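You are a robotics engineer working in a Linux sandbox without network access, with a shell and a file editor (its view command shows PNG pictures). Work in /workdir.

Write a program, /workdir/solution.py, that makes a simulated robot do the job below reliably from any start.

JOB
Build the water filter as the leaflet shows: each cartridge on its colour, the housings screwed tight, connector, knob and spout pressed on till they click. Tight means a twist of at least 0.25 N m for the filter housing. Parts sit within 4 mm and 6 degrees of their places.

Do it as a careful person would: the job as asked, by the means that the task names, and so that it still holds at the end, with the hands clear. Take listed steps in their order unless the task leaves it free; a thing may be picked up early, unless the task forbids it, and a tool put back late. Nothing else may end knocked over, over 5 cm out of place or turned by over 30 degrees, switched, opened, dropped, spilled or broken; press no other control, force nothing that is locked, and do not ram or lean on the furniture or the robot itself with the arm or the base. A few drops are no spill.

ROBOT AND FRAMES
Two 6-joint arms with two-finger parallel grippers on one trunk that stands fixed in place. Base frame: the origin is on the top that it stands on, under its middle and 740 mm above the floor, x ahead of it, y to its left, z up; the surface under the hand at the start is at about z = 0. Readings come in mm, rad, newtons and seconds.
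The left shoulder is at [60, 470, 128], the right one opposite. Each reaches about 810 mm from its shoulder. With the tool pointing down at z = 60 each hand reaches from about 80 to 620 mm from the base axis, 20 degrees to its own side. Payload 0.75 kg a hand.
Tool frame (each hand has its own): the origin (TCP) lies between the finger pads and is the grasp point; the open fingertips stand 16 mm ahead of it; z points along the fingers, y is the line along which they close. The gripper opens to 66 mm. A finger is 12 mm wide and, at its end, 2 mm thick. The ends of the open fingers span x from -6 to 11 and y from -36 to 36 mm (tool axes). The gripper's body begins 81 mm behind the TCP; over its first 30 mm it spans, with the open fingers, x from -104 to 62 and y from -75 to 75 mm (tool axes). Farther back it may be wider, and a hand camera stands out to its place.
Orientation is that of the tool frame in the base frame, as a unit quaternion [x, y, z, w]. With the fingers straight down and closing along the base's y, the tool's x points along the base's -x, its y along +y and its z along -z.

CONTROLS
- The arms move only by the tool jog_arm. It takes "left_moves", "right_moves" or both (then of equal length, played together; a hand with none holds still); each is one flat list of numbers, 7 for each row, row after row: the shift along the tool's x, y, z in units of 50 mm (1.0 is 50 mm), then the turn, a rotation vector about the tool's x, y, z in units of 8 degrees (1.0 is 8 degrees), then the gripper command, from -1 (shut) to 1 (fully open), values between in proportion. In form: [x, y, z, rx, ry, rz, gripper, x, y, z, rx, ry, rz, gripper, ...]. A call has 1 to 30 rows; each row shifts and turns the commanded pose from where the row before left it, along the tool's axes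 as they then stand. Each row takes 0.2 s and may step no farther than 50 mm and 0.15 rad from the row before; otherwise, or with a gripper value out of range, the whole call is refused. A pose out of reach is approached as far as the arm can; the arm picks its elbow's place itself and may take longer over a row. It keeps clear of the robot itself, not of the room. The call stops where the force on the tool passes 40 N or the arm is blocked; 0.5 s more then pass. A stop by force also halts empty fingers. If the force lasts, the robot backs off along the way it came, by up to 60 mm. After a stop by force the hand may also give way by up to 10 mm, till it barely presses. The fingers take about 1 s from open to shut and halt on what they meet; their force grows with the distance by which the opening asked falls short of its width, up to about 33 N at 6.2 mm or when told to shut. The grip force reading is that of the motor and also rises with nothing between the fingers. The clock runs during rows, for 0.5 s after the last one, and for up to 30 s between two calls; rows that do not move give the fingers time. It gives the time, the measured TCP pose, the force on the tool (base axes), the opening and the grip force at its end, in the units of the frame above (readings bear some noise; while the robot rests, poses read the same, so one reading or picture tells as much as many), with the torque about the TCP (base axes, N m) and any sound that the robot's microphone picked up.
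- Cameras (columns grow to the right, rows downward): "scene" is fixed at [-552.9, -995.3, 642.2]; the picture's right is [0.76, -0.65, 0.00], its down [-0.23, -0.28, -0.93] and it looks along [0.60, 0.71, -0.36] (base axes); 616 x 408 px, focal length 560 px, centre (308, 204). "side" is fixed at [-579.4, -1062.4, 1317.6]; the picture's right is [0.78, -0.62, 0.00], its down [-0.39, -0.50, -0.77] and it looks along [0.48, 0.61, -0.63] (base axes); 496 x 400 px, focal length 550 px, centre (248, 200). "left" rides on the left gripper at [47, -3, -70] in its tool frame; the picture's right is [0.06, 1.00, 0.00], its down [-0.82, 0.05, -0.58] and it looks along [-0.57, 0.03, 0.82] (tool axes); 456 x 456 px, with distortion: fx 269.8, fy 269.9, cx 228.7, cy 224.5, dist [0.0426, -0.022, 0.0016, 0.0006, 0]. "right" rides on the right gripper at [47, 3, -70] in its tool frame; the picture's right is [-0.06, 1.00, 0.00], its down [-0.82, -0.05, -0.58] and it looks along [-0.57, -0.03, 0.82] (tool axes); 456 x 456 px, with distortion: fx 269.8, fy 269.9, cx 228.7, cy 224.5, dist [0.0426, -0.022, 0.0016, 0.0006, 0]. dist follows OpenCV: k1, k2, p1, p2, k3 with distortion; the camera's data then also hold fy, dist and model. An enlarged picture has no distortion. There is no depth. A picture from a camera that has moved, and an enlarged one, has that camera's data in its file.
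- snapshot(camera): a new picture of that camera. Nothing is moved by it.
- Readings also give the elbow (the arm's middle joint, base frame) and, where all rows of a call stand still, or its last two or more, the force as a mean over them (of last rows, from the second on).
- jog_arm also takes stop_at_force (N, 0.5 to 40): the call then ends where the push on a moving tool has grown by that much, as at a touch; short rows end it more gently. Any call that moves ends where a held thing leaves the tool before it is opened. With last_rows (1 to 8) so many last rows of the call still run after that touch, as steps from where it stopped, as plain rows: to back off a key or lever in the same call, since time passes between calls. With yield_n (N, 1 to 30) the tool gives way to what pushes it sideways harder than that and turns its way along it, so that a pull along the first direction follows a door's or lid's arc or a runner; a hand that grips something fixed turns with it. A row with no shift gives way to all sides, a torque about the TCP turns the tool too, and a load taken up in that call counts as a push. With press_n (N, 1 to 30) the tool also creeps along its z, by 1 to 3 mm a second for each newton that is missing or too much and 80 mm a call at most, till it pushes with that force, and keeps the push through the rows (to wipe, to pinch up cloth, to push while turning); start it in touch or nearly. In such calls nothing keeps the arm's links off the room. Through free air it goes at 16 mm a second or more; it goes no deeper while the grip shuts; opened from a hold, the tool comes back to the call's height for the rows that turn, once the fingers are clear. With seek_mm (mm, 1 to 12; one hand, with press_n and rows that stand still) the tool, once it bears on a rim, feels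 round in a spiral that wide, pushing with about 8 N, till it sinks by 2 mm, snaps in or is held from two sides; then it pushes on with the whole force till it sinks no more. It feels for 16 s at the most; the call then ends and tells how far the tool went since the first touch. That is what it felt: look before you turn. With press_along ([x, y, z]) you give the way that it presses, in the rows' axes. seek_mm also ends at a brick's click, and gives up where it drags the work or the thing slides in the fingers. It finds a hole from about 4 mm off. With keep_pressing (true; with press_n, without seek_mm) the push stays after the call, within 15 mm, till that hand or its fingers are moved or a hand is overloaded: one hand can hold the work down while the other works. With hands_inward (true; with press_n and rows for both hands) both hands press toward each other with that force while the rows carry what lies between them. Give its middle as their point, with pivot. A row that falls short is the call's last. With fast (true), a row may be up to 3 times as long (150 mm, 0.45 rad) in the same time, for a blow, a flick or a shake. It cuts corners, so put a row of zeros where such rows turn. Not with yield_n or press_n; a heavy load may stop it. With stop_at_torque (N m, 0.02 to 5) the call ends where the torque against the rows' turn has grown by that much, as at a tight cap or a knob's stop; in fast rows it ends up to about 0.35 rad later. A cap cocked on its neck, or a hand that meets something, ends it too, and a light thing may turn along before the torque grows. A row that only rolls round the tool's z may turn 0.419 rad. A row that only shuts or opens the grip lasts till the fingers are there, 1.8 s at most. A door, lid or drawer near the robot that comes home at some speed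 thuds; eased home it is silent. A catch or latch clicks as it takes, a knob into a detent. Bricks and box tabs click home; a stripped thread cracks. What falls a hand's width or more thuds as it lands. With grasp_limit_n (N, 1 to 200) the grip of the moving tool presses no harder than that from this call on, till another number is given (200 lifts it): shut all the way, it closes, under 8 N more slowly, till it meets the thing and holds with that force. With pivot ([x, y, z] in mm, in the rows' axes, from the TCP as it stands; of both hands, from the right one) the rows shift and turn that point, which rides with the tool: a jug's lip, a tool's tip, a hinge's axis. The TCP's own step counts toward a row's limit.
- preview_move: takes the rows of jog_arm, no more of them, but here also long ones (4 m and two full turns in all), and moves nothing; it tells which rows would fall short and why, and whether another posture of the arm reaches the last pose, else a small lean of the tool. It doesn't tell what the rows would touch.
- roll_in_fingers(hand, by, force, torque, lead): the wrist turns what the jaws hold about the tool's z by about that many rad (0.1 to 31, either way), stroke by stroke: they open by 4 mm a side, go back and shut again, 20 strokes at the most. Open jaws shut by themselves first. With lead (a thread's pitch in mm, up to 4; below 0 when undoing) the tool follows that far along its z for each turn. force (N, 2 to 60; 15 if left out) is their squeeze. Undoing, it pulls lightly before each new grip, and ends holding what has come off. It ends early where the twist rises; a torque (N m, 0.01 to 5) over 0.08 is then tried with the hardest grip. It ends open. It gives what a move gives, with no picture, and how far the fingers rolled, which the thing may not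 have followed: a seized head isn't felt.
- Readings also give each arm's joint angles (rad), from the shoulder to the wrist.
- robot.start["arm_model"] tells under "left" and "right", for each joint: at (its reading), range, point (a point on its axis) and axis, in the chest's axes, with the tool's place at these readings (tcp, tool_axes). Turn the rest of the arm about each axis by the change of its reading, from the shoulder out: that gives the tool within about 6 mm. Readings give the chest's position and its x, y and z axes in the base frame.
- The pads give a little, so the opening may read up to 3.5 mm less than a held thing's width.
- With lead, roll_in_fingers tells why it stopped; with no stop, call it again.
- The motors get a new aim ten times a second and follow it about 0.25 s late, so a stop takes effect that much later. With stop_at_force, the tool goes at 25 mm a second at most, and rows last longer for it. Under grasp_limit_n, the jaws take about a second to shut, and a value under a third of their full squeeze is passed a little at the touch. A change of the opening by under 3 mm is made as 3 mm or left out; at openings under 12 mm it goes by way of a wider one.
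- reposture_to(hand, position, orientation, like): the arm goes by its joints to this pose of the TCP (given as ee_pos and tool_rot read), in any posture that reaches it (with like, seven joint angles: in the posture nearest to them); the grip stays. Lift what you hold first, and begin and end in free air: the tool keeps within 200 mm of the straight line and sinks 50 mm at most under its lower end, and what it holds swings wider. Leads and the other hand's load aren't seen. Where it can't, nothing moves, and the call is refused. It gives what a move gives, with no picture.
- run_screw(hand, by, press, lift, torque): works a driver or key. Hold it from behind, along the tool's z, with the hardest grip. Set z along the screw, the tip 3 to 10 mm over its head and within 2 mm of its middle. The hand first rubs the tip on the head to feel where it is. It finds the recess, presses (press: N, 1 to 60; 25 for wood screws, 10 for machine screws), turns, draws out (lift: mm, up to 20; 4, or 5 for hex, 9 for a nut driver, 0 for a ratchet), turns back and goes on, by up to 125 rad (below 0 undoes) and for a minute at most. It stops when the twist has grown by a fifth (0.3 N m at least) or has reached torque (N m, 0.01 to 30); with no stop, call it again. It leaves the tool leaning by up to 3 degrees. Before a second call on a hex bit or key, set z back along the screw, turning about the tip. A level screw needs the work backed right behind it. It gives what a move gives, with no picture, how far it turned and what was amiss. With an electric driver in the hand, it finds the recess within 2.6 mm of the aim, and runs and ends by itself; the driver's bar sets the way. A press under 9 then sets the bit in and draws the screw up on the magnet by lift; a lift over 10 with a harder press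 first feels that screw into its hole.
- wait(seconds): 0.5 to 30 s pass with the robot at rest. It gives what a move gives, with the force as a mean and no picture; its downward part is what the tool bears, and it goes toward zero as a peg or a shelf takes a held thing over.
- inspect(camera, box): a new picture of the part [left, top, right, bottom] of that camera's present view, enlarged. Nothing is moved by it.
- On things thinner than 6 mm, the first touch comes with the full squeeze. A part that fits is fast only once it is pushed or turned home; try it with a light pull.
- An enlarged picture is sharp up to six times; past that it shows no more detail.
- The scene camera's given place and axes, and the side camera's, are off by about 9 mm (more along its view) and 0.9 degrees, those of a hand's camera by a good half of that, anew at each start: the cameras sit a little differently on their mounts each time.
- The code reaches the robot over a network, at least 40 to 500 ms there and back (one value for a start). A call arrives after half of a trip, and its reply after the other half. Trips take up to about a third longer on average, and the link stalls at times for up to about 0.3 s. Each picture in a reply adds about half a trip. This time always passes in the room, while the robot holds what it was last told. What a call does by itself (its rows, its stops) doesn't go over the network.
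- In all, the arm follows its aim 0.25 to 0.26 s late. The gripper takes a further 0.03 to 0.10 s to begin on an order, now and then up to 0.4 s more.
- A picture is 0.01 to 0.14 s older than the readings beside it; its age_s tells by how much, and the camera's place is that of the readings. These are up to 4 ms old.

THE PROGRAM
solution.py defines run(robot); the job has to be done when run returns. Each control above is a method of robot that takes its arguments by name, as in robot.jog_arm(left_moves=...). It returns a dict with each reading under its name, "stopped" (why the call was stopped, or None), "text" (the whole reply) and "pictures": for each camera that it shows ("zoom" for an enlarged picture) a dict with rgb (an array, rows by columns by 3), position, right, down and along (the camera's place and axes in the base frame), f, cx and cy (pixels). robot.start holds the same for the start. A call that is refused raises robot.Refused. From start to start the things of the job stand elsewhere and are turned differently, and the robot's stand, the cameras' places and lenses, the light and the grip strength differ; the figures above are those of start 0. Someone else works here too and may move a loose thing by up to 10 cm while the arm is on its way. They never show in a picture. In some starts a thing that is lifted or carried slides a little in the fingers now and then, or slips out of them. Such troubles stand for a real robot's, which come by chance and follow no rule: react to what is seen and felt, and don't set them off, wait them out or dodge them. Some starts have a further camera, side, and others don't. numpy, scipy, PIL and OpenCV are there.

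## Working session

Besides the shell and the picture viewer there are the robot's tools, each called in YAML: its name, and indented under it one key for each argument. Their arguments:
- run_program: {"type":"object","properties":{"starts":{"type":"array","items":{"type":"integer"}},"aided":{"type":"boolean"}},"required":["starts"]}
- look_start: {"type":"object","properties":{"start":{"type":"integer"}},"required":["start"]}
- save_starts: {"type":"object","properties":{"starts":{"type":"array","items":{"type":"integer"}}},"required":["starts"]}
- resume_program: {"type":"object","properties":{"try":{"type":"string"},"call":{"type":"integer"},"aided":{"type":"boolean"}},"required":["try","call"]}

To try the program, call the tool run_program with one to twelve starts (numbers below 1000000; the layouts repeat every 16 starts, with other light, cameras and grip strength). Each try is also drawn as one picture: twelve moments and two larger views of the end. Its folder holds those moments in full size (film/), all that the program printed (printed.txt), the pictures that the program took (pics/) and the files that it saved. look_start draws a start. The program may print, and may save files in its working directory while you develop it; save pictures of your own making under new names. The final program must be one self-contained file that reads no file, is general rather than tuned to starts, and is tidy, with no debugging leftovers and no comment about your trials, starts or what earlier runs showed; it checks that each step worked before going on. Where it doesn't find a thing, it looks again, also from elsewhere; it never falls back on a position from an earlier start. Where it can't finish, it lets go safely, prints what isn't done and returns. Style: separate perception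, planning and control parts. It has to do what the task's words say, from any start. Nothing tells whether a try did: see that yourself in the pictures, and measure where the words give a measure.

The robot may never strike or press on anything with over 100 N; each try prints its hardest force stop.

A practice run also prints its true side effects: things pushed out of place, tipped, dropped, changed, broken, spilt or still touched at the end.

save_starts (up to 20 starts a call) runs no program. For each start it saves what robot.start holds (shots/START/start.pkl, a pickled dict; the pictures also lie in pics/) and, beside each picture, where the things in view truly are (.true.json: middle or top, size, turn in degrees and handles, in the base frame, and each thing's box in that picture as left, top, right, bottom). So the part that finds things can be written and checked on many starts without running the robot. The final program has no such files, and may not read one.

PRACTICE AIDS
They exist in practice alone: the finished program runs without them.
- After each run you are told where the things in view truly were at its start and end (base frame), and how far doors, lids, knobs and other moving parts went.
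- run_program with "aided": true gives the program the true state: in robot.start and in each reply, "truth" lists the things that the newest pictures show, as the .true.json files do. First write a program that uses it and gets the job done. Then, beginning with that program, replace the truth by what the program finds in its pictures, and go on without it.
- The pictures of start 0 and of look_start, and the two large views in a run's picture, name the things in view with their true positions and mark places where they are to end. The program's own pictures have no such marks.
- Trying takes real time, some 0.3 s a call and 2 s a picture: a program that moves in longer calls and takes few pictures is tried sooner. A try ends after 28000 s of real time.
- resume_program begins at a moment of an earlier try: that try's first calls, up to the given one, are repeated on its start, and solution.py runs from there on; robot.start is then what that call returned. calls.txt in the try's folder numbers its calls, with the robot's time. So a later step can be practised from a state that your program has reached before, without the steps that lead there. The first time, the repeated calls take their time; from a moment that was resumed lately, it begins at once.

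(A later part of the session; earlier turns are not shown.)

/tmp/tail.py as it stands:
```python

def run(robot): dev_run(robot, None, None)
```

```bash
cd /workdir; cat src/h_arm_control.py src/i_workcell.py
```

```text
# ======================================================================
# Control: one arm
# ======================================================================


class Arm:
    """Moves one arm, and keeps its latest readings and the posture that it was last told to take."""

    def __init__(self, robot, side):
        self.robot, self.side = robot, side
        reading = self.read_pose(robot.start)
        self.linkage = Linkage(side, inverse(reading) @ picture_pose(self.fresh_picture()))
        self.has_clicked = False
        self.take(robot.start)
        self.aim, self.aim_is_known = self.joints, False
        self.jaws = self.opening
        self.load = None

    def read_pose(self, reply):
        return pose(Rotation.from_quat(reply[f"{self.side}_tool_rot"]).as_matrix(), reply[f"{self.side}_ee_pos"])

    def take(self, reply):
        self.joints = self.linkage.solve(self.read_pose(reply))
        self.force = np.array(reply[f"{self.side}_wrist_force"])
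        self.opening = reply[f"{self.side}_gripper_width"]
        self.has_clicked |= any(sound in str(reply.get("heard")) for sound in ("snap", "click"))

    @property
    def tool(self):
        return self.linkage.true_tool(self.joints)

    @property
    def is_holding(self):
        return self.load is not None and self.opening > min(0.5 * self.load.grip.width, 5.0)

    def balls(self):
        """Balls around the hand and what it holds."""
        held = [surface_balls(placed(self.load.kind.hull, self.load.pose))] if self.load else []
        return np.vstack([hand_balls(self.opening), *held])

    def fresh_picture(self):
        return self.robot.snapshot(camera=self.side)["pictures"][self.side]

    def view(self, target=None, size=None):
        """A new picture; with a target, one that is enlarged to about that size (mm) around it."""
        return self.as_view(self.fresh_picture() if target is None else self.enlarged(target, size))

    def enlarged(self, target, size):
        x, y, depth = carry(inverse(self.tool @ self.linkage.camera_mount()), target)
        depth = max(depth, 30.0)
        half = np.clip(135 * size / depth, 45, 228)
        centre = np.clip(228 + 270 * np.array([x, y]) / depth, half, 456 - half)
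        box = [int(v) for v in (*(centre - half), *(centre + half))]
        return self.robot.inspect(camera=self.side, box=box)["pictures"]["zoom"]

    def as_view(self, picture):
        joints = self.linkage.solve(picture_pose(picture) @ inverse(self.linkage.mount))
        return View(picture, self.linkage, joints, self.opening)

    def play(self, postures, **options):
        """Run through the postures, a row each."""
        poses = self.linkage.forward(np.vstack([self.aim, postures]))
        steps = inverse(poses[:-1]) @ poses[1:]
        rows = np.c_[steps[:, :3, 3] / 50, turn_vector(steps[:, :3, :3]) / (8 * DEG),
                     np.full(len(steps), min(2 * self.jaws / FULL_OPENING - 1, 1.0))].round(7)
        for first in range(0, len(rows), 30):
            try:
                reply = self.robot.jog_arm(**{f"{self.side}_moves": rows[first:first + 30].ravel().tolist()}, **options)
            except self.robot.Refused as refusal:
                raise Trouble(f"the {self.side} arm refused a move: {refusal}")
            self.take(reply)
            self.aim = postures[first:first + 30][-1]
            hindrance = reply["stopped"] or next((key for key in reply if "out of reach" in key), None)
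            if hindrance:
                self.aim, self.aim_is_known = self.joints, False
                raise Trouble(f"the {self.side} arm stopped: {hindrance}")
            if self.load and not self.is_holding:
                raise Trouble(f"the {self.load.kind.name} slipped out of the fingers")

    def renew_aim(self, joints):
        """Go to a posture by an absolute command, after which the aim is known again."""
        tool = self.linkage.forward(joints)
        like = np.insert(joints * JOINT_SIGNS[self.side], 2, 0.0)
        try:
            self.take(self.robot.reposture_to(hand=self.side, position=tool[:3, 3].tolist(), like=like.tolist(),
                                              orientation=Rotation.from_matrix(tool[:3, :3]).as_quat().tolist()))
            self.aim, self.aim_is_known = joints, True
        except self.robot.Refused:
            self.aim = self.joints

    def follow(self, waypoints):
        """Travel through free air and come to rest."""
        postures = between(self.linkage, [self.aim, *waypoints], 42, 0.135)
        self.play(np.vstack([postures, postures[-1]]))
        strayed = difference(self.linkage.forward(self.joints), self.linkage.forward(self.aim))
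        if not self.aim_is_known or np.linalg.norm(strayed[:3]) > 22 or np.abs(self.joints - self.aim).max() > 0.3:
            self.renew_aim(self.aim)

    def roll(self, to, pace, **options):
        """Turn the last joint alone, to that angle."""
        postures = np.tile(self.aim, (int(abs(to - self.aim[5]) / pace) + 1, 1))
        postures[:, 5] = np.linspace(self.aim[5], to, len(postures) + 1)[1:]
        self.play(postures, **options)

    def twist(self, to, pace, torque):
        """Roll to that angle; True if the torque against it ends the roll first."""
        try:
            self.roll(to, pace, stop_at_torque=torque)
        except Trouble as trouble:
            if "torque grew" not in str(trouble):
                raise
            return True
        return False

    def set_jaws(self, opening):
        self.jaws = opening
        self.play(self.aim[None])

    def nudge(self, point, way, rotation=(0, 0, 0)):
        """Shift the aim, and turn it about the point (tool frame)."""
        aimed = self.linkage.true_tool(self.aim)
        axes = turn(rotation) @ aimed[:3, :3]
        target = pose(axes, carry(aimed, point) + way - axes @ point)
        change = self.linkage.readings_for(target) - self.linkage.readings_for(aimed)
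        if not np.abs(change).max() < 0.7:
            raise OutOfReach("the arm is at the end of its reach")
        self.play(between(self.linkage, [self.aim, self.aim + change], 42, 0.135))


class Stroke:
    """Leads a point of the tool along a straight line to its goal, step by step, and feels what it meets.

    Friction in the joints reads as force and makes the tool trail its aim, so each step corrects the
    last, and the force counts from what it was in free motion.
    """

    def __init__(self, arm, along, goal, point):
        self.arm, self.along, self.goal, self.point = arm, along, goal, np.asarray(point, float)
        self.free_forces, self.free_lag = [], np.zeros(6)

    @property
    def error(self):
        return carry(self.goal, self.point) - carry(self.arm.tool, self.point)

    @property
    def left(self):
        return self.error @ self.along

    @property
    def aside(self):
        return self.error - self.left * self.along

    @property
    def push(self):
        free = np.median(self.free_forces[-5:]) if len(self.free_forces) > 1 else 14.0
        return -self.arm.force @ self.along - free

    def step(self, advance, is_guided=False):
        """Go on and correct the course; where the part is guided by its seat, only a gross error."""
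        aside, twist = self.aside, difference(self.goal, self.arm.tool)[3:]
        off, angle, left = np.linalg.norm(aside), np.linalg.norm(twist), self.left
        sideways = unit(aside) * (0.4 * max(off - 1.2, 0) if is_guided else 0.8 * off)
        turning = unit(twist) * min(0.7 * angle, 0.1) * (angle > (2.0 if is_guided else 0.5) * DEG)
        self.arm.nudge(self.point, sideways + advance * self.along, turning)
        if left - self.left > max(0.65 * advance, 0.8) and self.push < 4:
            self.free_forces.append(-self.arm.force @ self.along)
            self.free_lag = self.arm.aim - self.arm.joints

    def run_to(self, end, pace, limit=12.0, within=np.inf, is_guided=False):
        """Go on till `end` mm are left and the point is so near its line. False if the push passes the limit first."""
        patience = 6
        for _ in range(70):
            remaining = self.left - end
            if self.push > limit:
                return False
            if remaining < 0.7 and (np.linalg.norm(self.aside) < within or not patience):
                return True
            patience -= remaining < 0.7
            self.step(np.clip(0.55 * remaining, 1.5, pace) * (remaining >= 0.7), is_guided)
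        raise Trouble("the arm doesn't follow its aim")

    def press(self, limit):
        """Push on until there is a click, or the push passes the limit."""
        for _ in range(40):
            if self.arm.has_clicked or self.push > limit or self.left < -8:
                return
            self.step(2.0, is_guided=True)

    def relax(self, back=0.0):
        """Take the push off, and draw the aim back by so much more."""
        eased = self.arm.linkage.true_tool(self.arm.joints + self.free_lag)
        self.arm.play(between(self.arm.linkage, [self.arm.aim, self.arm.linkage.readings_for(
            shift(*-back * self.along) @ eased)], 42, 0.135))

    def leave(self, pace):
        """Go to a goal in free air, gently at first. False if something holds the tool back."""
        whole = self.left
        for _ in range(20):
            if self.left < 4 or self.push > 18:
                break
            try:
                self.step(min(self.left, pace + 0.8 * max(whole - self.left, 0)))
            except OutOfReach:
                return self.left < whole / 2
        return self.left < 4

    def back_out(self, distance):
        """Return along the line till so much is left."""
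        return Stroke(self.arm, -self.along, shift(*-distance * self.along) @ self.goal, self.point).leave(7)


def withdraw(arm, distance):
    """Draw the open hand back along its fingers."""
    Stroke(arm, -arm.tool[:3, 2], arm.tool @ shift(z=-distance), PADS).leave(8)


# ======================================================================
# Control: both arms, and looking about
# ======================================================================


class Workcell:
    """Moves one arm at a time clear of everything, and keeps the scene up to date."""

    def __init__(self, robot):
        self.arms = [Arm(robot, side) for side in SHOULDERS]
        self.linkages = [arm.linkage for arm in self.arms]
        self.scene = Scene()
        self.parked = set()

    def arm_of(self, linkage):
        return self.arms[self.linkages.index(linkage)]

    def other(self, arm):
        return self.arms[1 - self.arms.index(arm)]

    def nearest_arms(self, place):
        return sorted(self.arms, key=lambda arm: np.linalg.norm(place - arm.linkage.shoulder))

    def travel(self, arm, joints):
        other = self.other(arm)
        obstacles = self.scene.obstacles() + arm_hull(other.linkage, other.joints)
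        arm.follow(plan_route(arm.linkage, arm.joints, joints, arm.balls(), obstacles)[1:])

    def park(self, arm):
        if arm not in self.parked:
            self.travel(arm, parking_posture(arm.linkage))
            self.parked.add(arm)

    def go(self, arm, joints):
        if not self.other(arm).load:
            self.park(self.other(arm))
        self.parked.discard(arm)
        self.travel(arm, joints)

    def views_from(self, arm, postures, target=None, size=None):
        """Views from those of the postures that the arm can get to."""
        for posture in postures:
            try:
                self.go(arm, posture)
            except Trouble:
                if arm.load and not arm.is_holding:
                    raise
            else:
                yield arm.view(target, size)

    def views_around(self, target, count, size=None, distances=(280, 350), elevations=(50, 65, 80)):
        """Views of a place from several sides, by the arm that holds a part or else the nearest that can."""
        for arm in [arm for arm in self.arms if arm.load] or self.nearest_arms(target):
            postures = looking_postures(arm.linkage, target[None], distances, elevations, count, arm.balls(),
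                                        self.scene.obstacles(), self.scene.hulls())
            if len(postures):
                return list(self.views_from(arm, postures, target if size else None, size))
        return []

    def witness_views(self, holder, points):
        """Views of points near a hand that holds a part, by the other hand, which then gets out of the way again."""
        arm, scene = self.other(holder), self.scene
        hull = arm_hull(holder.linkage, holder.joints)
        hiding, held = scene.hulls() + hull, Thing(holder.load.kind, holder.tool @ holder.load.pose)
        scene.things.append(held)
        try:
            postures = looking_postures(arm.linkage, points, (340, 420, 500), (20, 35, 50), 2, arm.balls(),
                                        scene.obstacles() + hull, hiding)
            views = list(self.views_from(arm, postures, points.mean(0), 1.3 * np.ptp(points[:, 2]) + 40))
            self.park(arm)
        finally:
            scene.things.remove(held)
        return views

    def survey(self):
        """Look over the table, calibrate the arms, and find the job's things."""
        scene = self.scene
        views = [arm.view() for arm in self.arms]
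        for arm in self.arms:
            self.park(arm)
        for arm in self.arms:
            views += self.views_from(arm, survey_postures(arm.linkage))
        views += self.calibrate(views)
        for view in views:
            view.locate()
        scene.explore(views)
        if any(scene.missing(kind) > 0 for kinds in SEARCH_ORDER for kind in kinds):
            views = list(self.sweep())
            scene.explore(views)
        for holder in scene.of_kind(HOLDER):
            scene.seek([SPOUT], self.views_around(holder.middle + 70 * UP, 3, 260, (300, 350), (45, 55, 70)))
        scene.fence_off()

    def calibrate(self, views):
        """Find the base, and calibrate both arms on it. Gives the views that this took."""
        calibration, more = Calibration(self.linkages), []
        calibration.begin(views[::-1])
        for arm in self.arms[::-1]:
            for distances in ((290, 360, 450), (320, 400)):
                target = carry(calibration.base, SLAB_TOP * UP)
                for view in self.views_from(arm, calibration_postures(arm.linkage, target, distances, self.scene.obstacles())):
                    calibration.use(view)
                    more.append(view)
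                if len(calibration.sightings[arm.linkage]) >= 7:
                    break
            if len(calibration.sightings[arm.linkage]) < 4:
                raise Trouble(f"the {arm.side} hand doesn't see the base well enough")
            arm.linkage.calibrated = True
        self.scene.base.pose = calibration.base
        self.scene.things.append(self.scene.base)
        return more

    def sweep(self):
        """Views of the whole table, piece by piece."""
        for row, y in enumerate(np.linspace(-420, 560, 6)):
            for x in (170, 430)[::1 - 2 * (row % 2)]:
                yield from self.views_around(np.array([x, y, 20.0]), 1, distances=(330, 400), elevations=(65, 80))

    def search(self, kind, near):
        """Look for a missing part around the place, if there is one, and then all over the table. Gives it, if found."""
        scene, known = self.scene, list(self.scene.things)
        if near is not None:
            scene.seek([kind], self.views_around(np.r_[near[:2], 20.0], 3), near[:2] + [[-190], [190]])
        if scene.things == known:
            scene.seek([kind], list(self.sweep()))
        return next((thing for thing in scene.things if thing not in known), None)

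    def find_base(self):
        """Look for the base from farther off."""
        base = self.scene.base
        for view in self.views_around(carry(base.pose, SLAB_TOP * UP), 3, distances=(360, 430)):
            load = next((arm.load for arm in self.arms if arm.load), None)
            if refind_base(self.scene, view, load):
                return
        raise Trouble("the base isn't to be seen")
```

```bash
cd /workdir; cat src/f_tracking.py src/c_part_models.py
```

```text
# ======================================================================
# Perception: following things from close by
# ======================================================================

FAR_OFF, NEARBY, CLOSE = (20, 14, 10, 7, 4, 2, 1.5), (10, 7, 4, 2, 1.5), (5, 3, 2, 1.5, 1)


@dataclass(eq=False)
class Load:
    """A part in the fingers, with its pose in the tool's frame."""
    kind: Kind
    grip: Grip
    pose: np.ndarray
    was_pushed: bool = False


def aligned(kind, frame, like):
    """The pose of a round thing, turned about its own axis to be most like the other."""
    if not kind.is_round:
        return frame
    r = frame[:3, :3].T @ like[:3, :3]
    return frame @ about(2, np.arctan2(r[1, 0] - r[0, 1], r[0, 0] + r[1, 1]))


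def local_slack(kind, frame, shift_mm):
    """How far a resting thing may seem from the pose to an arm that sees it from a new posture."""
    upright_and_round = kind.is_round and abs(frame[2, 2]) > 0.9
    tilt = 2.0 if kind is SPOUT else 0.6
    return slack((shift_mm, shift_mm, min(shift_mm, 2.5)), (tilt, tilt, 0.01 if upright_and_round else shift_mm),
                 pivot=frame[:3, :3] @ kind.middle)


def end_for_end(kind, frame):
    return frame @ shift(*kind.middle) @ about(0, np.pi) @ shift(*-kind.middle)


def track(scene, thing, view, is_close):
    """Update the thing's pose from a view of it; False if it isn't about where it was."""
    kind, others = thing.kind, scene.shapes(thing)

    def fit_from(start, shift_mm, reaches):
        return judge(kind, [view], start, local_slack(kind, start, shift_mm), others, reaches)

    near = fit_from(thing.pose, 2, CLOSE) if is_close else fit_from(thing.pose, 7, FAR_OFF)
    if kind in (HOUSING, CONNECTOR):
        turned = fit_from(end_for_end(kind, near.pose), 4, NEARBY)
        near = turned if turned.merit > near.merit + 0.03 and turned.score > near.score else near
    # Edges that are found where they were expected tell enough, even where shadows spoil the colours.
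    fits = [replace(near, likeness=max(near.likeness, 0.4))]
    if not is_close and kind is not SPOUT:
        fits += [fit_from(guess, 7, NEARBY) for rest in kind.rests for guess in guesses(
            kind, rest, [view], thing.middle[:2] + [[-35], [35]], scene.hulls(thing, *scene.of_kind(BOARD)), 1)]
    best = max(fits, key=lambda fit: fit.merit + 0.03 * (fit is fits[0]))
    if best.merit < 0.8 * LEAST_MERIT[kind]:
        return False
    thing.pose = aligned(kind, best.pose, thing.pose)
    return True


def fit_seat(scene, view, seat, others, reaches):
    """Fit the base to a view of one of its seats."""
    base = scene.base
    prior = slack(2, 0.4, pivot=seat - base.pose[:3, 3]) + keep_depth(view, seat, base.pose, 0.2)
    return judge(base.kind, [view], base.pose, prior, others, reaches)


def around_base(scene, tool, load):
    """All that may hide the base or lie behind it."""
    return scene.shapes(scene.base) + (placed(load.kind.shape, tool @ load.pose) if load else [])


def track_base(scene, view, load, seat=None):
    """Update the base's pose from a view past the load, or a close one of a seat; False if it isn't about where it was."""
    base, others = scene.base, around_base(scene, view.tool, load)
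    if seat is not None:
        fit = fit_seat(scene, view, seat, others, CLOSE)
    else:
        level = flat(*base.pose[:2, 3], heading(base.pose))
        fit = max((judge(base.kind, [view], level, slack((8, 8, 3), (0.7, 0.7, 2)), others, reaches)
                   for reaches in (FAR_OFF, NEARBY)), key=lambda fit: fit.score)
    if fit.score < (0.5 if seat is None else 0.4) or fit.score < 0.65 and fit.likeness < 0.3:
        return False
    base.pose = fit.pose
    return True


def refind_base(scene, view, load):
    """Update the pose of a base that may have been moved; False if the view doesn't show it."""
    base, others = scene.base, around_base(scene, view.tool, load)
    starts = [flat(*base.pose[:2, 3], heading(base.pose))] + guesses(
        BASE, BASE.rests[0], [view], base.pose[:2, 3] + [[-130], [130]], FURNITURE, 3)
    best = max((judge(base.kind, [view], start, slack((15, 15, 3), (0.7, 0.7, 6)), others, FAR_OFF) for start in starts),
               key=lambda fit: fit.merit)
    if best.score < 0.55 or best.likeness < 0.35:
        return False
    base.pose = best.pose
    return True


def fit_load(scene, views, tool, load, scale, reaches, angle=0, slide=0, twist=0, more=0):
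    """Fit a held part, starting from where it is if it has swung about the fingers' closing line, slid and twisted."""
    pads = carry(load.grip.tool, PADS)
    middle = carry(load.pose, pads)
    guess = tool @ shift(*middle) @ about(1, angle * DEG) @ shift(*-middle) @ load.pose @ flat(0, 0, twist * DEG, slide)
    turns = np.array([4, 5, 3] if load.kind is RING else [1.5, 5, 1.5 if load.kind.is_round else 4])
    prior = slack(scale * np.array([3, 1.5, 3]), scale * turns, tool[:3, :3], guess[:3, :3] @ (pads - slide * UP))
    return fit_shape(views, load.kind.shape, guess, prior + more, scene.shapes(), reaches)


def track_load(scene, view, load):
    """Update how the part sits in the fingers from a view of the hand that holds it.

    Its distance from the camera is hard to see, and is kept unless the part is seen to have moved.
    """
    fit_from = functools.partial(fit_load, scene, [view], view.tool, load)
    pads, held = carry(load.grip.tool, PADS), view.tool @ load.pose
    best = kept = fit_from(0.3, CLOSE, more=keep_depth(view, held[:3, 3], held, 0.08))

    def rating(fit):
        return fit.score * min(fit.count / max(kept.count, 1), 1)

    moved = np.linalg.norm(carry(kept.pose, pads) - carry(held, pads))
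    if load.was_pushed or kept.score < 0.5 or moved > 1.5 or angle_between(kept.pose[:3, 2], held[:3, 2]) > 3 * DEG:
        fits = [fit_from(1, NEARBY, slide=slide) for slide in np.arange(0, 0.18 * load.kind.size, 5.0)]
        free = max(fits + [fit_from(1.5, FAR_OFF, angle) for angle in (0, -12, 12, -25, 25)], key=rating)
        best = free if rating(free) > rating(kept) + 0.08 else kept
    if best.score < 0.38:
        return False
    load.pose = inverse(view.tool) @ best.pose
    return True


def witness_load(scene, views, tool, load, seat):
    """Update how the part sits in the fingers from views of the other hand, which are lined up on the seat."""
    for view in views:
        view.clear &= covered(view, placed(hand_hull(load.grip.width), tool)) == 0
        fit = fit_seat(scene, view, seat, around_base(scene, tool, load), NEARBY)
        if fit.score > 0.45:
            view.move(scene.base.pose @ inverse(fit.pose))
    trial = replace(load)
    for change, amounts in (("angle", (0, -3, 3, -6, 6, -10, 10, -15, 15, -21, 21)), ("twist", (0, -5, 5, -11, 11, -18, 18)),
                            ("slide", (0, -5, 5, 10, 15))):
        fits = [fit_load(scene, views, tool, trial, 1, NEARBY, **{change: amount}) for amount in amounts]
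        best = max(fits, key=lambda fit: fit.score + 0.02 * (fit is fits[0]))
        trial.pose = inverse(tool) @ best.pose
    if best.score < 0.45 or best.count < 50:
        return False
    load.pose = trial.pose
    return True


def seated_pose(scene, step, views, height):
    """Where the step's part is, in the frame of its seat at that height; None if it isn't about there."""
    seat, kind = scene.base.pose @ step.pose(height), step.kind
    starts = [np.eye(4), shift(z=step.mouth - height)]
    if kind is RING:
        starts += [about(2, angle) @ shift(-7, 0, 12) @ about(1, -25 * DEG) @ about(2, -angle) for angle in np.arange(6) * 60 * DEG]
    fits = [judge(kind, views, seat @ start, slack((2, 2, 4), (4, 4, 0.01 if kind.is_round else 6), seat[:3, :3]),
                  scene.shapes(), NEARBY) for start in starts]
    best = max(fits, key=lambda fit: fit.merit + 0.03 * (fit is fits[0]))
    return inverse(seat) @ best.pose if best.merit > 0.7 * LEAST_MERIT[kind] else None


def is_seated(offset):
    if offset is None:
        return False
    return np.hypot(*offset[:2, 3]) < 3.5 and -6 < offset[2, 3] < 3.2 and angle_between(offset[:3, 2], UP) < 5 * DEG


def hangs_on_collar(offset):
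    return offset is not None and np.hypot(*offset[:2, 3]) < 8 and angle_between(offset[:3, 2], UP) > 4 * DEG

# ======================================================================
# Models: the things on the table
# ======================================================================

WHITE, TABLE, BLACK, GLASS = (190, 190, 190), (105, 105, 105), (28, 28, 28), (112, 122, 132)
GREEN, YELLOW, BLUE = (45, 125, 55), (175, 130, 15), (25, 65, 150)
RED, WOOD, PAPER = (165, 55, 35), (145, 108, 60), (165, 160, 140)
# These look lighter or darker than what is behind them, as the light falls.
CHROME, IVORY = CHANGEFUL = (150, 150, 150), (190, 190, 188)
ANY_COLOUR = (np.nan,) * 3


@dataclass(frozen=True, eq=False)
class Rest:
    """A way to lie on the table, and the height at which the thing then is widest."""
    pose: np.ndarray
    level: float
    has_heading: bool = True
    is_on_table: bool = True


@dataclass(frozen=True, eq=False)
class Grip:
    """A pose of the tool in a part's frame, and how much it is to be avoided."""
    tool: np.ndarray
    width: float
    cost: float


@dataclass(frozen=True, eq=False)
class Kind:
    """A kind of thing. Parts have their axis along z, and the end that goes in first at the origin."""
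    name: str
    shape: list
    hull: list
    rests: list
    grips: list = ()
    is_round: bool = True

    @property
    def middle(self):
        return np.mean([s.frame[:3, 3] for s in self.hull], 0)

    @property
    def size(self):
        return 2 * max(np.linalg.norm(s.frame[:3, 3] - self.middle) + np.hypot(s.half[:2].max(), s.half[2])
                       for s in self.hull)


def standing(level, z=0.0, has_heading=False):
    return Rest(shift(z=z), level, has_heading, z == 0)


def lying(radius, length):
    return Rest(shift(z=radius) @ about(1, np.pi / 2) @ shift(z=-length / 2), radius)


def upside_down(length, level):
    return Rest(shift(z=length) @ about(1, np.pi), level, False)


def grips(point, pad, width, costs, flip_cost=0.0, azimuth=0.0):
    """Grips that put the point between the pads, `pad` mm ahead of the TCP.

    `costs` lists the slopes (deg) at which the fingers point down the part's axis. The camera is
    on the lower side of the hand, or on the upper side in the flipped grips.
    """
    return [Grip(about(2, azimuth * DEG) @ shift(*point) @ about(1, (90 + slope) * DEG) @ about(2, flip)
                 @ shift(-3, 0, -pad), width, cost + extra)
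            for slope, cost in costs.items() for flip, extra in ((0, 0), (np.pi, flip_cost))
            if extra is not None and not (flip and slope == 90)]


SLAB_TOP, COLLAR_TOP = 34.1, 50.1
COLLARS = {YELLOW: (-105, 0), BLACK: (-20, 0), BLUE: (65, 0)}
INLET, OUTLET, VALVE = (-167, 0), (162, 22), (135, -24)


def base_shape():
    solids = [block([-188.5, -48.5, 2], [188.5, 48.5, 32.2], WHITE), block([-186, -46, 2], [186, 46, SLAB_TOP], WHITE)]
    for z in (7.2, SLAB_TOP - 5.7):
        corners = lattice([-184.3, 184.3], [-44.3, 44.3], z)[[0, 1, 3, 2]]
        solids += [rod(5.7, corners[k], corners[k - 1], WHITE) for k in range(4)]
    for colour, at in COLLARS.items():
        shaded = tuple(np.array(colour) * 0.3 + 40)
        solids += [tube(23, SLAB_TOP, COLLAR_TOP, WHITE, 19.6, at), tube(6, SLAB_TOP, 55.7, colour, 0, at),
                   tube(19.7, SLAB_TOP, COLLAR_TOP - 0.02, shaded, 19.59, at, rims=False),
                   tube(19.6, SLAB_TOP, SLAB_TOP + 0.5, shaded, 0, at, rims=False),
                   block([at[0] - 33, -50.3, 8], [at[0] + 33, -48, 26.5], colour)]
    return solids + [tube(10.9, SLAB_TOP, 49.8, GREEN, 6.2, INLET), tube(6.2, SLAB_TOP, 49, GREEN, 0, INLET, rims=False),
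                     tube(5.3, SLAB_TOP, 49.01, BLACK, 0, INLET),
                     tube(10.8, SLAB_TOP, 53, CHROME, 0, OUTLET), tube(5.4, SLAB_TOP, 53.01, CHROME, 0, OUTLET),
                     tube(9.8, SLAB_TOP, 39.8, BLACK, 0, VALVE), tube(4.1, 39.8, 52.3, CHROME, 0, VALVE)]


def spout_shape():
    bend = [(34 * (1 - np.cos(a)), 0, 120 + 34 * np.sin(a)) for a in np.linspace(0, 163 * DEG, 9)]
    line = [(0, 0, 43)] + bend
    return [tube(5, 0, 17, CHROME), tube(9, 17, 43, CHROME)] + [rod(5, a, b, CHROME) for a, b in zip(line, line[1:])]


def cartridge(name, colour):
    shape = [tube(18, 0, 6.5, WHITE), tube(17.8, 6.5, 89.8, colour), tube(18, 89.8, 95.3, WHITE, 6.9),
             tube(6.9, 89.8, 90.3, BLACK, rims=False)]
    costs = {90: 0, 75: 0.2, 60: 0.5, 45: 0.9, 30: 1.5}
    return Kind(name, shape, [tube(18, 0, 95.3, colour)], [standing(94), lying(18, 95.3)],
                grips((0, 0, 76), 8, 36, costs, 1.5))


BASE = Kind("filter base", base_shape(),
            [block([-190, -50, 0], [190, 50, SLAB_TOP], WHITE)]
            + [tube(r, SLAB_TOP, z, WHITE, 0, at) for r, z, at in [(11, 50, INLET), (11, 53, OUTLET), (10, 52, VALVE)]
               + [(23, COLLAR_TOP, at) for at in COLLARS.values()] + [(6, 56, at) for at in COLLARS.values()]],
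            [standing(40, has_heading=True)], is_round=False)

RING_SHAPE = [tube(29.6, 0.05, 4.8, RED, 24.2)]
RING = Kind("sealing ring", RING_SHAPE, RING_SHAPE, [standing(4), standing(18, z=14)],
            [grip for wall in (26.85, -26.85) for pad, extra in ((12, 0), (15.6, 2)) for grip in
             grips((0, wall, 2.5), pad, 5.3, {90: extra, 75: extra + 0.5, 60: extra + 1.2, 45: extra + 2.5}, 1.5)])

# The fingertips on a ring that lies round its collar.
PRESSING_GRIP = Grip(shift(z=4.8 + FINGERTIP) @ about(1, np.pi) @ shift(x=-4), 52, 0)

CARTRIDGES = {YELLOW: cartridge("sediment cartridge", YELLOW), BLACK: cartridge("carbon cartridge", BLACK),
              BLUE: cartridge("mineral cartridge", BLUE)}

HOUSING_SHAPE = [tube(28.7, 0, 12.2, WHITE, 27), tube(27, 12.2, 82.2, GLASS, rims=False), tube(28.1, 82.2, 100, WHITE),
                 tube(26.2, 100, 102, WHITE)]
HOUSING = Kind("filter housing", HOUSING_SHAPE, [tube(28.5, 0, 102, WHITE)],
               [lying(28.3, 102), standing(100), upside_down(102, 100)],
               grips((0, 0, 66), 3, 54, {60: 0.8, 50: 0.3, 40: 0}, 1.2)
               + grips((0, 0, 66), 3, 54, {30: 0, 20: 0.2, 10: 0.5, 0: 0.8, -45: 1})
               + grips((0, 0, 56), 11, 54, {20: 2.5, 0: 2.5, -20: 2.5})
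               + grips((0, 0, 90), 3, 56, {90: 0, 75: 0.3}))
SCREWING_GRIP = Grip(shift(z=91) @ about(1, np.pi), 56, 0)
THREAD_PITCH, THREAD_LENGTH = 3.0, 6 * np.pi

KNOB = Kind("flow knob", [tube(14.3, 0, 18.7, BLACK)], [tube(14.3, 0, 21, BLACK)], [standing(12), lying(14.3, 21)],
            grips((0, 0, 12), 8, 28, {90: 0, 75: 0.4, 60: 1, 45: 2}, 1.0))

CONNECTOR_SHAPE = [tube(4.1, 0, 0.8, IVORY), tube(5, 0.8, 14, IVORY), tube(9.4, 14, 30, GREEN), tube(7.5, 30, 32, GREEN),
                   tube(4.6, 32, 37, IVORY), *cone((5.8, 4.6), 37, 43, IVORY), *cone((5.8, 4.1), 43, 49.5, IVORY),
                   tube(4.0, 49.5, 50, IVORY)]
CONNECTOR = Kind("hose connector", CONNECTOR_SHAPE,
                 [tube(5, 0, 14, WHITE), tube(9.4, 14, 32, GREEN), tube(5, 32, 50, WHITE)], [lying(9.4, 50), standing(30)],
                 grips((0, 0, 23), 11, 19, {90: 0, 75: 0.1, 60: 0.6, 50: 0.2, 40: 0, 30: 0.2, 20: 0.8, 0: 0})
                 + [Grip(shift(z=25) @ about(1, np.pi / 2) @ about(2, side * np.pi / 2) @ shift(-4, 0, -11), 50, 1.5)
                    for side in (1, -1)])

SPOUT = Kind("filter spout", spout_shape(), spout_shape(),
             [Rest(shift(-20, side * -80, 10.5) @ about(0, side * -92 * DEG), 7) for side in (1, -1)],
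             grips((0, 0, 126), 3, 10, {90: 0, 75: 0.3, 105: 0.4, 60: 0.8}, None)
             + grips((-34, 0, 154), 9, 10, {90: 0.5, 75: 0.5, 60: 0.6}, 0.0, 180)
             + grips((-58, 0, 144), 9, 10, {45: 1, 30: 1, 15: 1}, 0.0, 180)
             + [grip for azimuth in range(-120, 121, 30) for grip in
                grips((0, 0, 64), 9, 10, {45: 1.8, 30: 1.5}, 0.5, azimuth)]
             + [grip for azimuth in (90, -90) for grip in
                grips((0, 0, 32), 11, 18, {40: 1.5, 30: 1.5, 15: 1.5, 0: 1.5}, 0.5, azimuth)], is_round=False)
SPOUT_LANDMARKS = np.array([[0, 0, 0], [0, 0, 30], [0, 0, 80], [34, 0, 154], [66, 0, 130]], float)

BOARD_SHAPE = [block([-35, -125, 0], [35, 125, 5], WOOD)] + [block([x - 2, -125, 5], [x + 2, 125, 14], WOOD)
                                                             for x in (-12, 12)]
BOARD = Kind("ribbed board", BOARD_SHAPE, BOARD_SHAPE, [standing(8, has_heading=True)], is_round=False)

HOLDER_HULL = [block([-35, -75, 0], [35, 75, 25], WOOD)]
HOLDER = Kind("spout holder", HOLDER_HULL + [tube(5.5, 24, 25.01, BLACK, at=(0, -40))], HOLDER_HULL,
              [standing(24, has_heading=True)], is_round=False)
SPOUT_IN_HOLDER = shift(0, 45, 4)

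LEAFLET_SHAPE = placed([block([-210, 0, 0], [210, 2, 297], PAPER)], about(0, -28 * DEG))
LEAFLET = Kind("leaflet", LEAFLET_SHAPE, LEAFLET_SHAPE + [block([-210, 0.54 * z, 0], [210, 192, z], PAPER)
                                                          for z in (65, 130, 195, 262)], [], is_round=False)
# What a leaning leaflet covers of the table, as seen from the front.
LEAFLET_FOOT = Kind("foot of a leaflet", [block([-210, 0, 0], [210, 90, 1], PAPER)],
                    [block([-210, 0, 0], [210, 25, 1], PAPER)], [standing(0, has_heading=True)], is_round=False)


@dataclass(frozen=True, eq=False)
class Step:
    """Where a part goes on the base, and how hard it is pushed there (N).

    The heights are the part's when it is home, when it is let go, when it meets the mouth of its
    seat and when it is clear of all that stands there.
    """
    kind: Kind
    at: tuple
    home: float
    let_go: float
    mouth: float
    clear: float
    push: float = 7.0
    clicks: bool = False
    yaw: float = 0.0

    @property
    def rest(self):
        """The height at which the part comes to rest when it is let go."""
        return self.let_go if self.kind is HOUSING else self.home

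    def pose(self, height):
        return flat(*self.at, self.yaw, height)


# The leaflet's order. The middle collar comes first, while there is most room beside it.
COLOURS = (BLACK, YELLOW, BLUE)
STEPS = ([Step(RING, COLLARS[colour], SLAB_TOP, 54.2, 56.0, 56.0) for colour in COLOURS]
         + [Step(CARTRIDGES[colour], COLLARS[colour], SLAB_TOP, SLAB_TOP, 55.7, 55.7, 9) for colour in COLOURS]
         + [Step(HOUSING, COLLARS[colour], 39.0, 48.0, COLLAR_TOP, 129.5) for colour in COLOURS]
         + [Step(KNOB, VALVE, 40.0, 40.0, 52.3, 52.3, 32, True), Step(CONNECTOR, INLET, 36.0, 36.0, 50.0, 50.0, 32, True),
            Step(SPOUT, OUTLET, 36.0, 36.0, 53.0, 53.0, 24, True, -90 * DEG)])


def hand_hull(opening=40.0):
    """Solids around a hand, for the other one to keep off."""
    tips, roots = opening / 2 + 15, opening / 2 + 26
    return [block([-14, -tips, -20], [19, tips, FINGERTIP], BLACK), block([-24, -roots, -67], [28, roots, -20], BLACK),
            block([-24, -79, -95], [28, 79, -67], BLACK), block([28, -16, -95], [66, 16, -63], BLACK),
            block([-117, -28, -140], [-24, 28, -88], BLACK), tube(48, -235, -85, BLACK)]


# The pole between the arms, and what the arms stand on.
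FURNITURE = [tube(48, 0, 60, BLACK), tube(40, 60, 135, BLACK), rod(24, (0, 0, 100), (-160, 0, 570), BLACK)] + [
    tube(radius, low, high, BLACK, at=shoulder[:2])
    for shoulder in SHOULDERS.values() for radius, low, high in ((110, 0, 25), (80, 25, 90), (55, 90, 170))]
# The robot keeps its hands out of these, going by its readings.
GUARDED = [tube(120, 0, 89, BLACK, at=shoulder[:2]) for shoulder in SHOULDERS.values()]
```

```bash
cd /workdir; cat dev/log.py; cat dev/mk.sh dev/build.sh; grep -a -n "^!" runs/047_start55/trace.txt | tail -40
```

```text
# ---------------- practice only: logging, checkpoints
import pickle, time, base64, traceback
np.set_printoptions(precision=1, suppress=True, linewidth=250)
T0 = time.time()
DEV = dict(calls=0, truth={}, trace=open('trace.txt', 'w'), views=[], last=None, pics=0, t=0)
import builtins
OUT = builtins.print
def note(*a): OUT(*a, file=DEV['trace'], flush=True)
def say(*a): note('!', *a)
def print(*a): say('TROUBLE', *a, 'call', DEV['calls']); OUT(str(a[0])[:70])
class Counting:
    def __init__(s, r): s.r = r; s.start = r.start; s.Refused = r.Refused
    def __getattr__(s, name):
        f = getattr(s.r, name)
        def call(**kw):
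            DEV['calls'] += 1
            try: rep = f(**kw)
            except s.r.Refused as e: say('REFUSED', name, str(e)[:200]); raise
            DEV['t'] = rep.get('t', DEV['t']); DEV['last'] = rep
            if rep.get('pictures'): DEV['truth'] = rep.get('truth') or []; DEV['pics'] += 1
            if rep.get('stopped'): say('  STOPPED', name, rep['stopped'], 'call', DEV['calls'])
            if rep.get('heard'): say('  HEARD', rep['heard'], 'call', DEV['calls'])
            if name == 'roll_in_fingers': say('  rolled', rep.get('fingers rolled'), rep.get('strokes'))
            return rep
        return call
def truth_near(name, p):
    t = [x for x in DEV['truth'] if x['name'] == name]
    return min(t, key=lambda x: np.linalg.norm(np.array(x['centre']) - p)) if t else None
def tstr(name, p):
    t = truth_near(name, p)
    return '' if not t else 'TRUE %s y%.0f t%s z%s' % (np.array(t['centre']), t['yaw'], t['tilt'], t['foot_top_z'])
_as_view = Arm.as_view
def as_view(self, p):
    v = _as_view(self, p); v.number = len(DEV['views'])
    DEV['views'].append(dict(side=self.side, pic={k: (cv2.imencode('.png', np.ascontiguousarray(p[k]))[1] if k == 'rgb' else p[k]) for k in p}, joints=v.joints, opening=v.opening, call=DEV['calls'], truth=DEV['truth']))
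    return v
Arm.as_view = as_view
def scene_state(S):
    return dict(things=[(t.kind.name, t.pose.copy()) for t in S.things], mounted=[(STEPS.index(k), t.pose[2, 3]) for k, t in S.mounted.items()],
                fences=[(s.frame, s.half) for s in S.fences])
def load_state(l): return l and (l.kind.name, l.grip.tool, l.grip.width, l.pose.copy())
def fitstr(): return ' '.join('%.2f/%.2f/%d' % (f.score, f.likeness, f.count) for f in DEV['fits'][:7])
def wrap_tracker(name):
    fn = globals()[name]
    def w(scene, *a):
        DEV['fits'] = []
        view = a[1] if name == 'track' else a[0]
        obj = a[0] if name == 'track' else a[1] if name == 'track_load' else scene.base
        before = obj.pose.copy()
        DEV['views'][view.number].setdefault('uses', []).append((name, scene_state(scene), scene.things.index(obj) if name == 'track' else load_state(a[1]), a[2] if len(a) > 2 else None))
        r = fn(scene, *a)
        d = difference(obj.pose, before)
        p = view.tool @ obj.pose if name == 'track_load' else obj.pose
        mid = carry(p, obj.kind.middle if 'base' not in name else [0, 0, 29])
        (note if r else say)('   %s #%d %s %s d%s r%s at %s %s' % (name, view.number, r, fitstr(), d[:3], d[3:] / DEG, mid, tstr(obj.kind.name, mid)))
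        return r
    globals()[name] = w
for _n in ('track', 'track_base', 'track_load', 'refind_base'): wrap_tracker(_n)
_witness_load = witness_load
def witness_load(scene, views, tool, load, seat):
    DEV['fits'] = []; before = tool @ load.pose
    DEV['views'][views[0].number]['witness'] = ([v.number for v in views], scene_state(scene), tool, load_state(load), seat)
    r = _witness_load(scene, views, tool, load, seat); p = tool @ load.pose; d = difference(p, before); mid = carry(p, load.kind.middle)
    say('  witness %s %s base %s best %.2f/%d d%s r%s yaw %.1f base yaw %.1f tilt %.1f %s' % ([v.number for v in views], r, ' '.join('%.2f/%d' % (f.score, f.count) for f in DEV['fits'][:len(views)]),
        max(f.score for f in DEV['fits'][-5:]), DEV['fits'][-5].count, d[:3], d[3:] / DEG, wrap(heading(p) + np.pi / 2) / DEG, heading(scene.base.pose) / DEG, angle_between(p[:3, 2], UP) / DEG, tstr(load.kind.name, mid)))
    return r
_seated_pose = seated_pose
def seated_pose(scene, step, views, height):
    if not views: return _seated_pose(scene, step, views, height)
    DEV['views'][views[0].number].setdefault('uses', []).append(('seated', scene_state(scene), STEPS.index(step), height)); DEV['fits'] = []
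    o = _seated_pose(scene, step, views, height); p = carry(scene.base.pose @ step.pose(height), step.kind.middle)
    m = [f.merit for f in DEV['fits']]
    say('  seated #%d %s %.2f vs %.2f' % (views[0].number, is_seated(o), m[0], max(m[1:])), *(() if o is None else (o[:3, 3], turn_vector(o[:3, :3]) / DEG)), tstr(step.kind.name, p))
    return o
_fit_shape = fit_shape
def fit_shape(*a, **k):
    f = _fit_shape(*a, **k); DEV.setdefault('fits', []).append(f); return f
_roll = Arm.roll
def roll(self, to, pace, **k):
    try: _roll(self, to, pace, **k)
    finally: note('      %d roll to %.2f pace %.2f q6 %.2f twist %.2f f%s at %s w%.1f' % (DEV['calls'], to, pace, self.joints[5], -np.array(DEV['last'][self.side + '_wrist_torque']) @ self.tool[:3, 2], self.force, self.tool[:3, 3], self.opening))
Arm.roll = roll
_step = Stroke.step
def step_(self, advance, is_guided=False):
    try: _step(self, advance, is_guided)
    finally:
        a = self.arm; f = a.force; lat = f - self.along * (f @ self.along)
        lag = (carry(a.linkage.true_tool(a.aim), self.point) - carry(a.tool, self.point)) @ self.along
        note('      %d adv%.1f left%.1f off%.1f tw%.1f push%.0f(%.0f) lag%.1f lat%.0f w%.1f' % (DEV['calls'], advance, self.left, np.linalg.norm(self.aside), np.linalg.norm(difference(self.goal, a.tool)[3:]) / DEG, self.push, -f @ self.along, lag, np.linalg.norm(lat), a.opening))
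Stroke.step = step_
def wrap_method(cls, name):
    fn = getattr(cls, name)
    def w(self, *a, **k):
        note('  >', name, DEV['calls'])
        r = fn(self, *a, **k)
        if name == 'pick': say('  picked w%.1f grip %.1f' % (self.arm.opening, DEV['last'][self.arm.side + '_gripper_force']))
        if name == 'enter': say('  enter', r, 'left %.1f push %.0f' % (a[1].left, a[1].push), 'call', DEV['calls'])
        return r
    setattr(cls, name, w)
for _n in ('approach', 'pass_on', 'pick', 'hover', 'let_go', 'press_ring', 'set_down', 'insert', 'enter', 'tighten', 'recover'): wrap_method(Job, _n)
_plan_step = plan_step
def plan_step(linkages, scene, step, things, failures):
    tr = _plan_step(linkages, scene, step, things, failures)
    if not np.isfinite(tr.cost): say(' plan NONE', [t.middle for t in things]); return tr
    say(' plan %s at %s %s slope %.0f cost %.1f' % (step.kind.name, tr.thing.middle[:2].round(), 'LR'[linkages.index(tr.linkage)], np.degrees(np.arcsin(-tr.grip.tool[2, 2])), tr.cost),
        'f' * int(tr.grip.tool[2, 0] > .01), 'PASS' * len(tr.passes), '' if tr.table_pose is None else 'STAGE %s up %.0f' % (tr.table_pose[:3, 3], tr.table_pose[2, 2]))
    return tr
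KINDS = {k.name: k for k in [BASE, RING, BOARD, HOLDER, HOUSING, CONNECTOR, KNOB, SPOUT, LEAFLET, *CARTRIDGES.values()]}
def save(job, index):
    c = job.cell
    st = dict(index=index, calls=DEV['calls'], scene=scene_state(c.scene), arm=c.arms.index(job.arm), parked=[a in c.parked for a in c.arms],
              arms=[dict(errors=a.linkage.errors, mount=a.linkage.mount, aim=a.aim, known=a.aim_is_known, jaws=a.jaws) for a in c.arms])
    pickle.dump(st, open('ck%02d.pkl' % index, 'wb'))
def restore(job, st):
    c = job.cell; S = c.scene
    for a, d, p in zip(c.arms, st['arms'], st['parked']):
        a.linkage.errors, a.linkage.mount, a.linkage.calibrated = d['errors'], d['mount'], True
        a.aim, a.aim_is_known, a.jaws = d['aim'], d['known'], d['jaws']
        if p: c.parked.add(a)
    for n, p in st['scene']['things']:
        if n == BASE.name: S.base.pose = p; S.things.append(S.base)
        else: S.things.append(Thing(KINDS[n], p))
    for k, (n, p) in enumerate(st['scene']['mounted']): S.mount(STEPS[k], p[2, 3]) if isinstance(n, str) else S.mount(STEPS[n], p)
    S.fences = [Solid(f, h, BLACK) for f, h in st['scene']['fences']]
    job.arm = c.arms[st['arm']]; DEV['calls'] += st['calls']
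def dev_run(robot, checkpoint=None, steps=None):
    robot = Counting(robot); job = None
    try:
        if checkpoint: robot.start = robot.wait(seconds=0.5)
        job = Job(robot); first = 0
        if checkpoint:
            st = pickle.loads(base64.b64decode(checkpoint)); restore(job, st); first = st['index']
        else:
            job.cell.survey(); S = job.scene
            say('surveyed %.0fs' % (time.time() - T0), 'missing', [k.name for k in KINDS.values() if k is not BASE and S.missing(k) > 0], 'base', S.base.pose[:2, 3], round(heading(S.base.pose) / DEG))
        for i in (steps if steps is not None else range(first, len(STEPS))):
            save(job, i); say('STEP %d call %d t %.0f real %.0f' % (i, DEV['calls'], DEV['t'], time.time() - T0))
            job.do(STEPS[i])
        save(job, i + 1); say('END call %d t %.0f real %.0f' % (DEV['calls'], DEV['t'], time.time() - T0))
        OUT('DONE', 'calls', DEV['calls'], 'real %.0f' % (time.time() - T0))
    except Trouble as e:
        say('GIVEN UP', e); OUT('GIVEN UP', e, 'call', DEV['calls'])
    except Exception:
        say('call', DEV['calls'], traceback.format_exc()); OUT(traceback.format_exc()[-300:])
    try: job.finish()
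    except Exception: say('call', DEV['calls'], traceback.format_exc()); OUT(traceback.format_exc()[-300:])
    if job: pickle.dump(dict(views=DEV['views'], arms={a.side: (a.linkage.errors, a.linkage.mount) for a in job.cell.arms}), open('views.pkl', 'wb'))
#!/bin/bash
# mk.sh STEPS [RUNDIR CKINDEX]: practice build; STEPS is a python expression or None
cd /workdir
if [ -n "$2" ]; then CK="'$(base64 -w0 runs/$2/ck$(printf %02d $3).pkl)'"; python3 -c "import pickle;print('resume at call',pickle.load(open('runs/$2/ck%02d.pkl'%$3,'rb'))['calls'])"; else CK=None; fi
printf "\ndef run(robot): dev_run(robot, $CK, $1)\n" > /tmp/tail.py
dev/build.sh dev/log.py $EXTRA /tmp/tail.py; python3 -m py_compile solution.py && rm -rf __pycache__
#!/bin/bash
# build.sh [extra files]: solution.py from the sources, with optional practice code appended
cd /workdir; cat src/*.py "$@" > solution.py
887:!  plan hose connector at [ 110. -125.] L slope 75 cost 1.1   
913:!   picked w17.5 grip 31.3
936:!   enter False left 13.3 push 15 call 964
958:!   enter False left 14.0 push 16 call 983
981:!   enter False left 12.1 push 16 call 1003
1002:!   enter False left 13.2 push 14 call 1021
1034:!   enter False left 1.3 push 34 call 1050
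1046:!    track_base #101 False 0.18/0.62/79 d[0. 0. 0.] r[0. 0. 0.] at [277.3  71.2  30.1] TRUE [273.  75.  29.] y-90 t0 z[0.0, 58.0]
1059:!   enter False left 14.1 push 17 call 1072
1070:!    track_base #102 False 0.15/0.65/80 d[0. 0. 0.] r[0. 0. 0.] at [277.3  71.2  30.1] TRUE [273.  75.  29.] y-90 t0 z[0.0, 58.0]
1081:!   enter False left 15.2 push 15 call 1091
1087:! TROUBLE hose connector: it doesn't go into its place call 1096
1115:!  plan hose connector at [ 110. -125.] L slope 75 cost 1.3 f  
1139:!   picked w17.5 grip 32.0
1167:!   enter False left 6.3 push 15 call 1168
1190:!   enter False left 12.5 push 16 call 1188
1213:!   enter False left 11.7 push 15 call 1208
1250:!   enter False left -1.7 push 32 call 1242
1264:!    track_base #111 False 0.08/0.44/98 d[0. 0. 0.] r[0. 0. 0.] at [274.4  73.1  30.3] TRUE [268.  77.  29.] y-89 t0 z[0.0, 58.0]
1278:!   enter False left 10.6 push 16 call 1267
1289:!    track_base #112 False 0.08/0.46/94 d[0. 0. 0.] r[0. 0. 0.] at [274.4  73.1  30.3] TRUE [268.  77.  29.] y-89 t0 z[0.0, 58.0]
1301:!   enter False left 10.7 push 14 call 1287
1311:!    track_base #113 False 0.07/0.47/99 d[0. 0. 0.] r[0. 0. 0.] at [274.4  73.1  30.3] TRUE [268.  77.  29.] y-89 t0 z[0.0, 58.0]
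1344:!   enter False left -4.7 push 34 call 1327
1353:! TROUBLE hose connector: it doesn't go into its place call 1335
1378:!  plan hose connector at [440. 445.] L slope 90 cost 1.0   
1401:!   picked w17.5 grip 31.9
1404:!    track_base #117 False 0.41/0.66/88 0.26/0.49/70 d[0. 0. 0.] r[0. 0. 0.] at [274.4  73.1  30.3] TRUE [262.  82.  29.] y-87 t0 z[0.0, 58.0]
1427:!   enter False left 13.5 push 16 call 1405
1452:!   enter False left 14.8 push 17 call 1427
1479:!   HEARD snap call 1452
1481:!   enter True left 1.0 push 15 call 1452
1488:! STEP 11 call 1459 t 1528 real 2247
1489:!  plan filter spout at [ 385. -323.] R slope 90 cost 0.4   
1512:!   picked w9.0 grip 31.3
1516:!   witness [128, 129] True base 0.84/83 0.62/156 best 0.83/150 d[3.1 0.1 2.6] r[-1.   0.1  2. ] yaw -85.1 base yaw -86.9 tilt 2.1 TRUE [262. -83. 200.] y-87 t1 z[120.0, 280.0]
1524:!   witness [131, 132] True base 0.87/105 0.64/102 best 0.87/179 d[-1.  -0.4  0.2] r[ 0.7 -0.3 -3.8] yaw -90.6 base yaw -86.9 tilt 0.7 TRUE [258. -81. 143.] y-89 t1 z[63.0, 223.0]
1554:!   HEARD snap call 1531
1556:!   enter True left 0.8 push 15 call 1531
1563:! END call 1538 t 1627 real 2328
```

```bash
cd /workdir; cat dev/replay.py; ls runs/047_start55 | head -40
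```

```text
exec(open('/workdir/dev/common.py').read())
def load_run(name):
    d=glob.glob(f'/workdir/runs/{name}*')[0]; D=pickle.load(open(d+'/views.pkl','rb')); K={}
    for side,(e,m) in D['arms'].items():
        K[side]=Linkage(side,m); K[side].errors=e; K[side].calibrated=True
    return D['views'],K
def mkview(r,K):
    p=dict(r['pic']); p['rgb']=cv2.imdecode(p['rgb'],1); return View(p,K[r['side']],r['joints'],r['opening'])
def mkscene(st):
    S=Scene()
    for n,p in st['things']:
        if n==BASE.name: S.base.pose=p.copy(); S.things.append(S.base)
        else: S.things.append(Thing(KINDS[n],p.copy()))
    for k,(n,p) in enumerate(st['mounted']): S.mount(STEPS[k],p[2,3]) if isinstance(n,str) else S.mount(STEPS[n],p)
    S.fences=[Solid(f,h,BLACK) for f,h in st['fences']]
    return S
def mkload(l): return l and Load(KINDS[l[0]],Grip(l[1],l[2],0),l[3].copy())
def replay(r,K,verbose=True):
    v=mkview(r,K); im=v.rgb.copy(); im[~v.clear]=im[~v.clear]//2+np.uint8([0,0,50]); out=[]
    for name,st,a,b in r.get('uses',[]):
        S=mkscene(st)
        if name=='track': t=S.things[a]; ok=track(S,t,v,b); draw(v,t.kind.shape,t.pose,S.shapes(t),im=im)
        elif name=='seated':
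            step=STEPS[a]; o=seated_pose(S,step,[v],b); ok=is_seated(o); draw(v,step.kind.shape,S.base.pose@step.pose(b)@(np.eye(4) if o is None else o),S.shapes(),im=im)
        else:
            l=mkload(a); held=placed(l.kind.shape,v.tool@l.pose) if l else []
            if name=='track_load': ok=track_load(S,v,l); draw(v,l.kind.shape,v.tool@l.pose,S.shapes(),im=im)
            else:
                ok=track_base(S,v,l,(carry(S.base.pose,(*OUTLET,60)) if b is True else None) if isinstance(b,bool) else b) if name=='track_base' else refind_base(S,v,l); draw(v,S.base.kind.shape,S.base.pose,S.shapes(S.base)+held,im=im)
        out.append((name,ok))
    if verbose: print(out)
    return im
if __name__=='__main__' and sys.argv[0].endswith('replay.py'):
    R,K=load_run(sys.argv[1]); ims=[]
    for n in map(int,sys.argv[2:]):
        im=cv2.resize(replay(R[n],K),(456,456)); cv2.putText(im,'#%d'%n,(4,18),0,.6,(255,255,0),2); ims.append(im)
    grid(ims,min(3,len(ims)) if len(ims)!=4 else 2)
calls.txt
ck00.pkl
ck01.pkl
ck02.pkl
ck03.pkl
ck04.pkl
ck05.pkl
ck06.pkl
ck07.pkl
ck08.pkl
ck09.pkl
ck10.pkl
ck11.pkl
ck12.pkl
film
film.png
pics
printed.txt
solution.py
trace.txt
views.pkl
```

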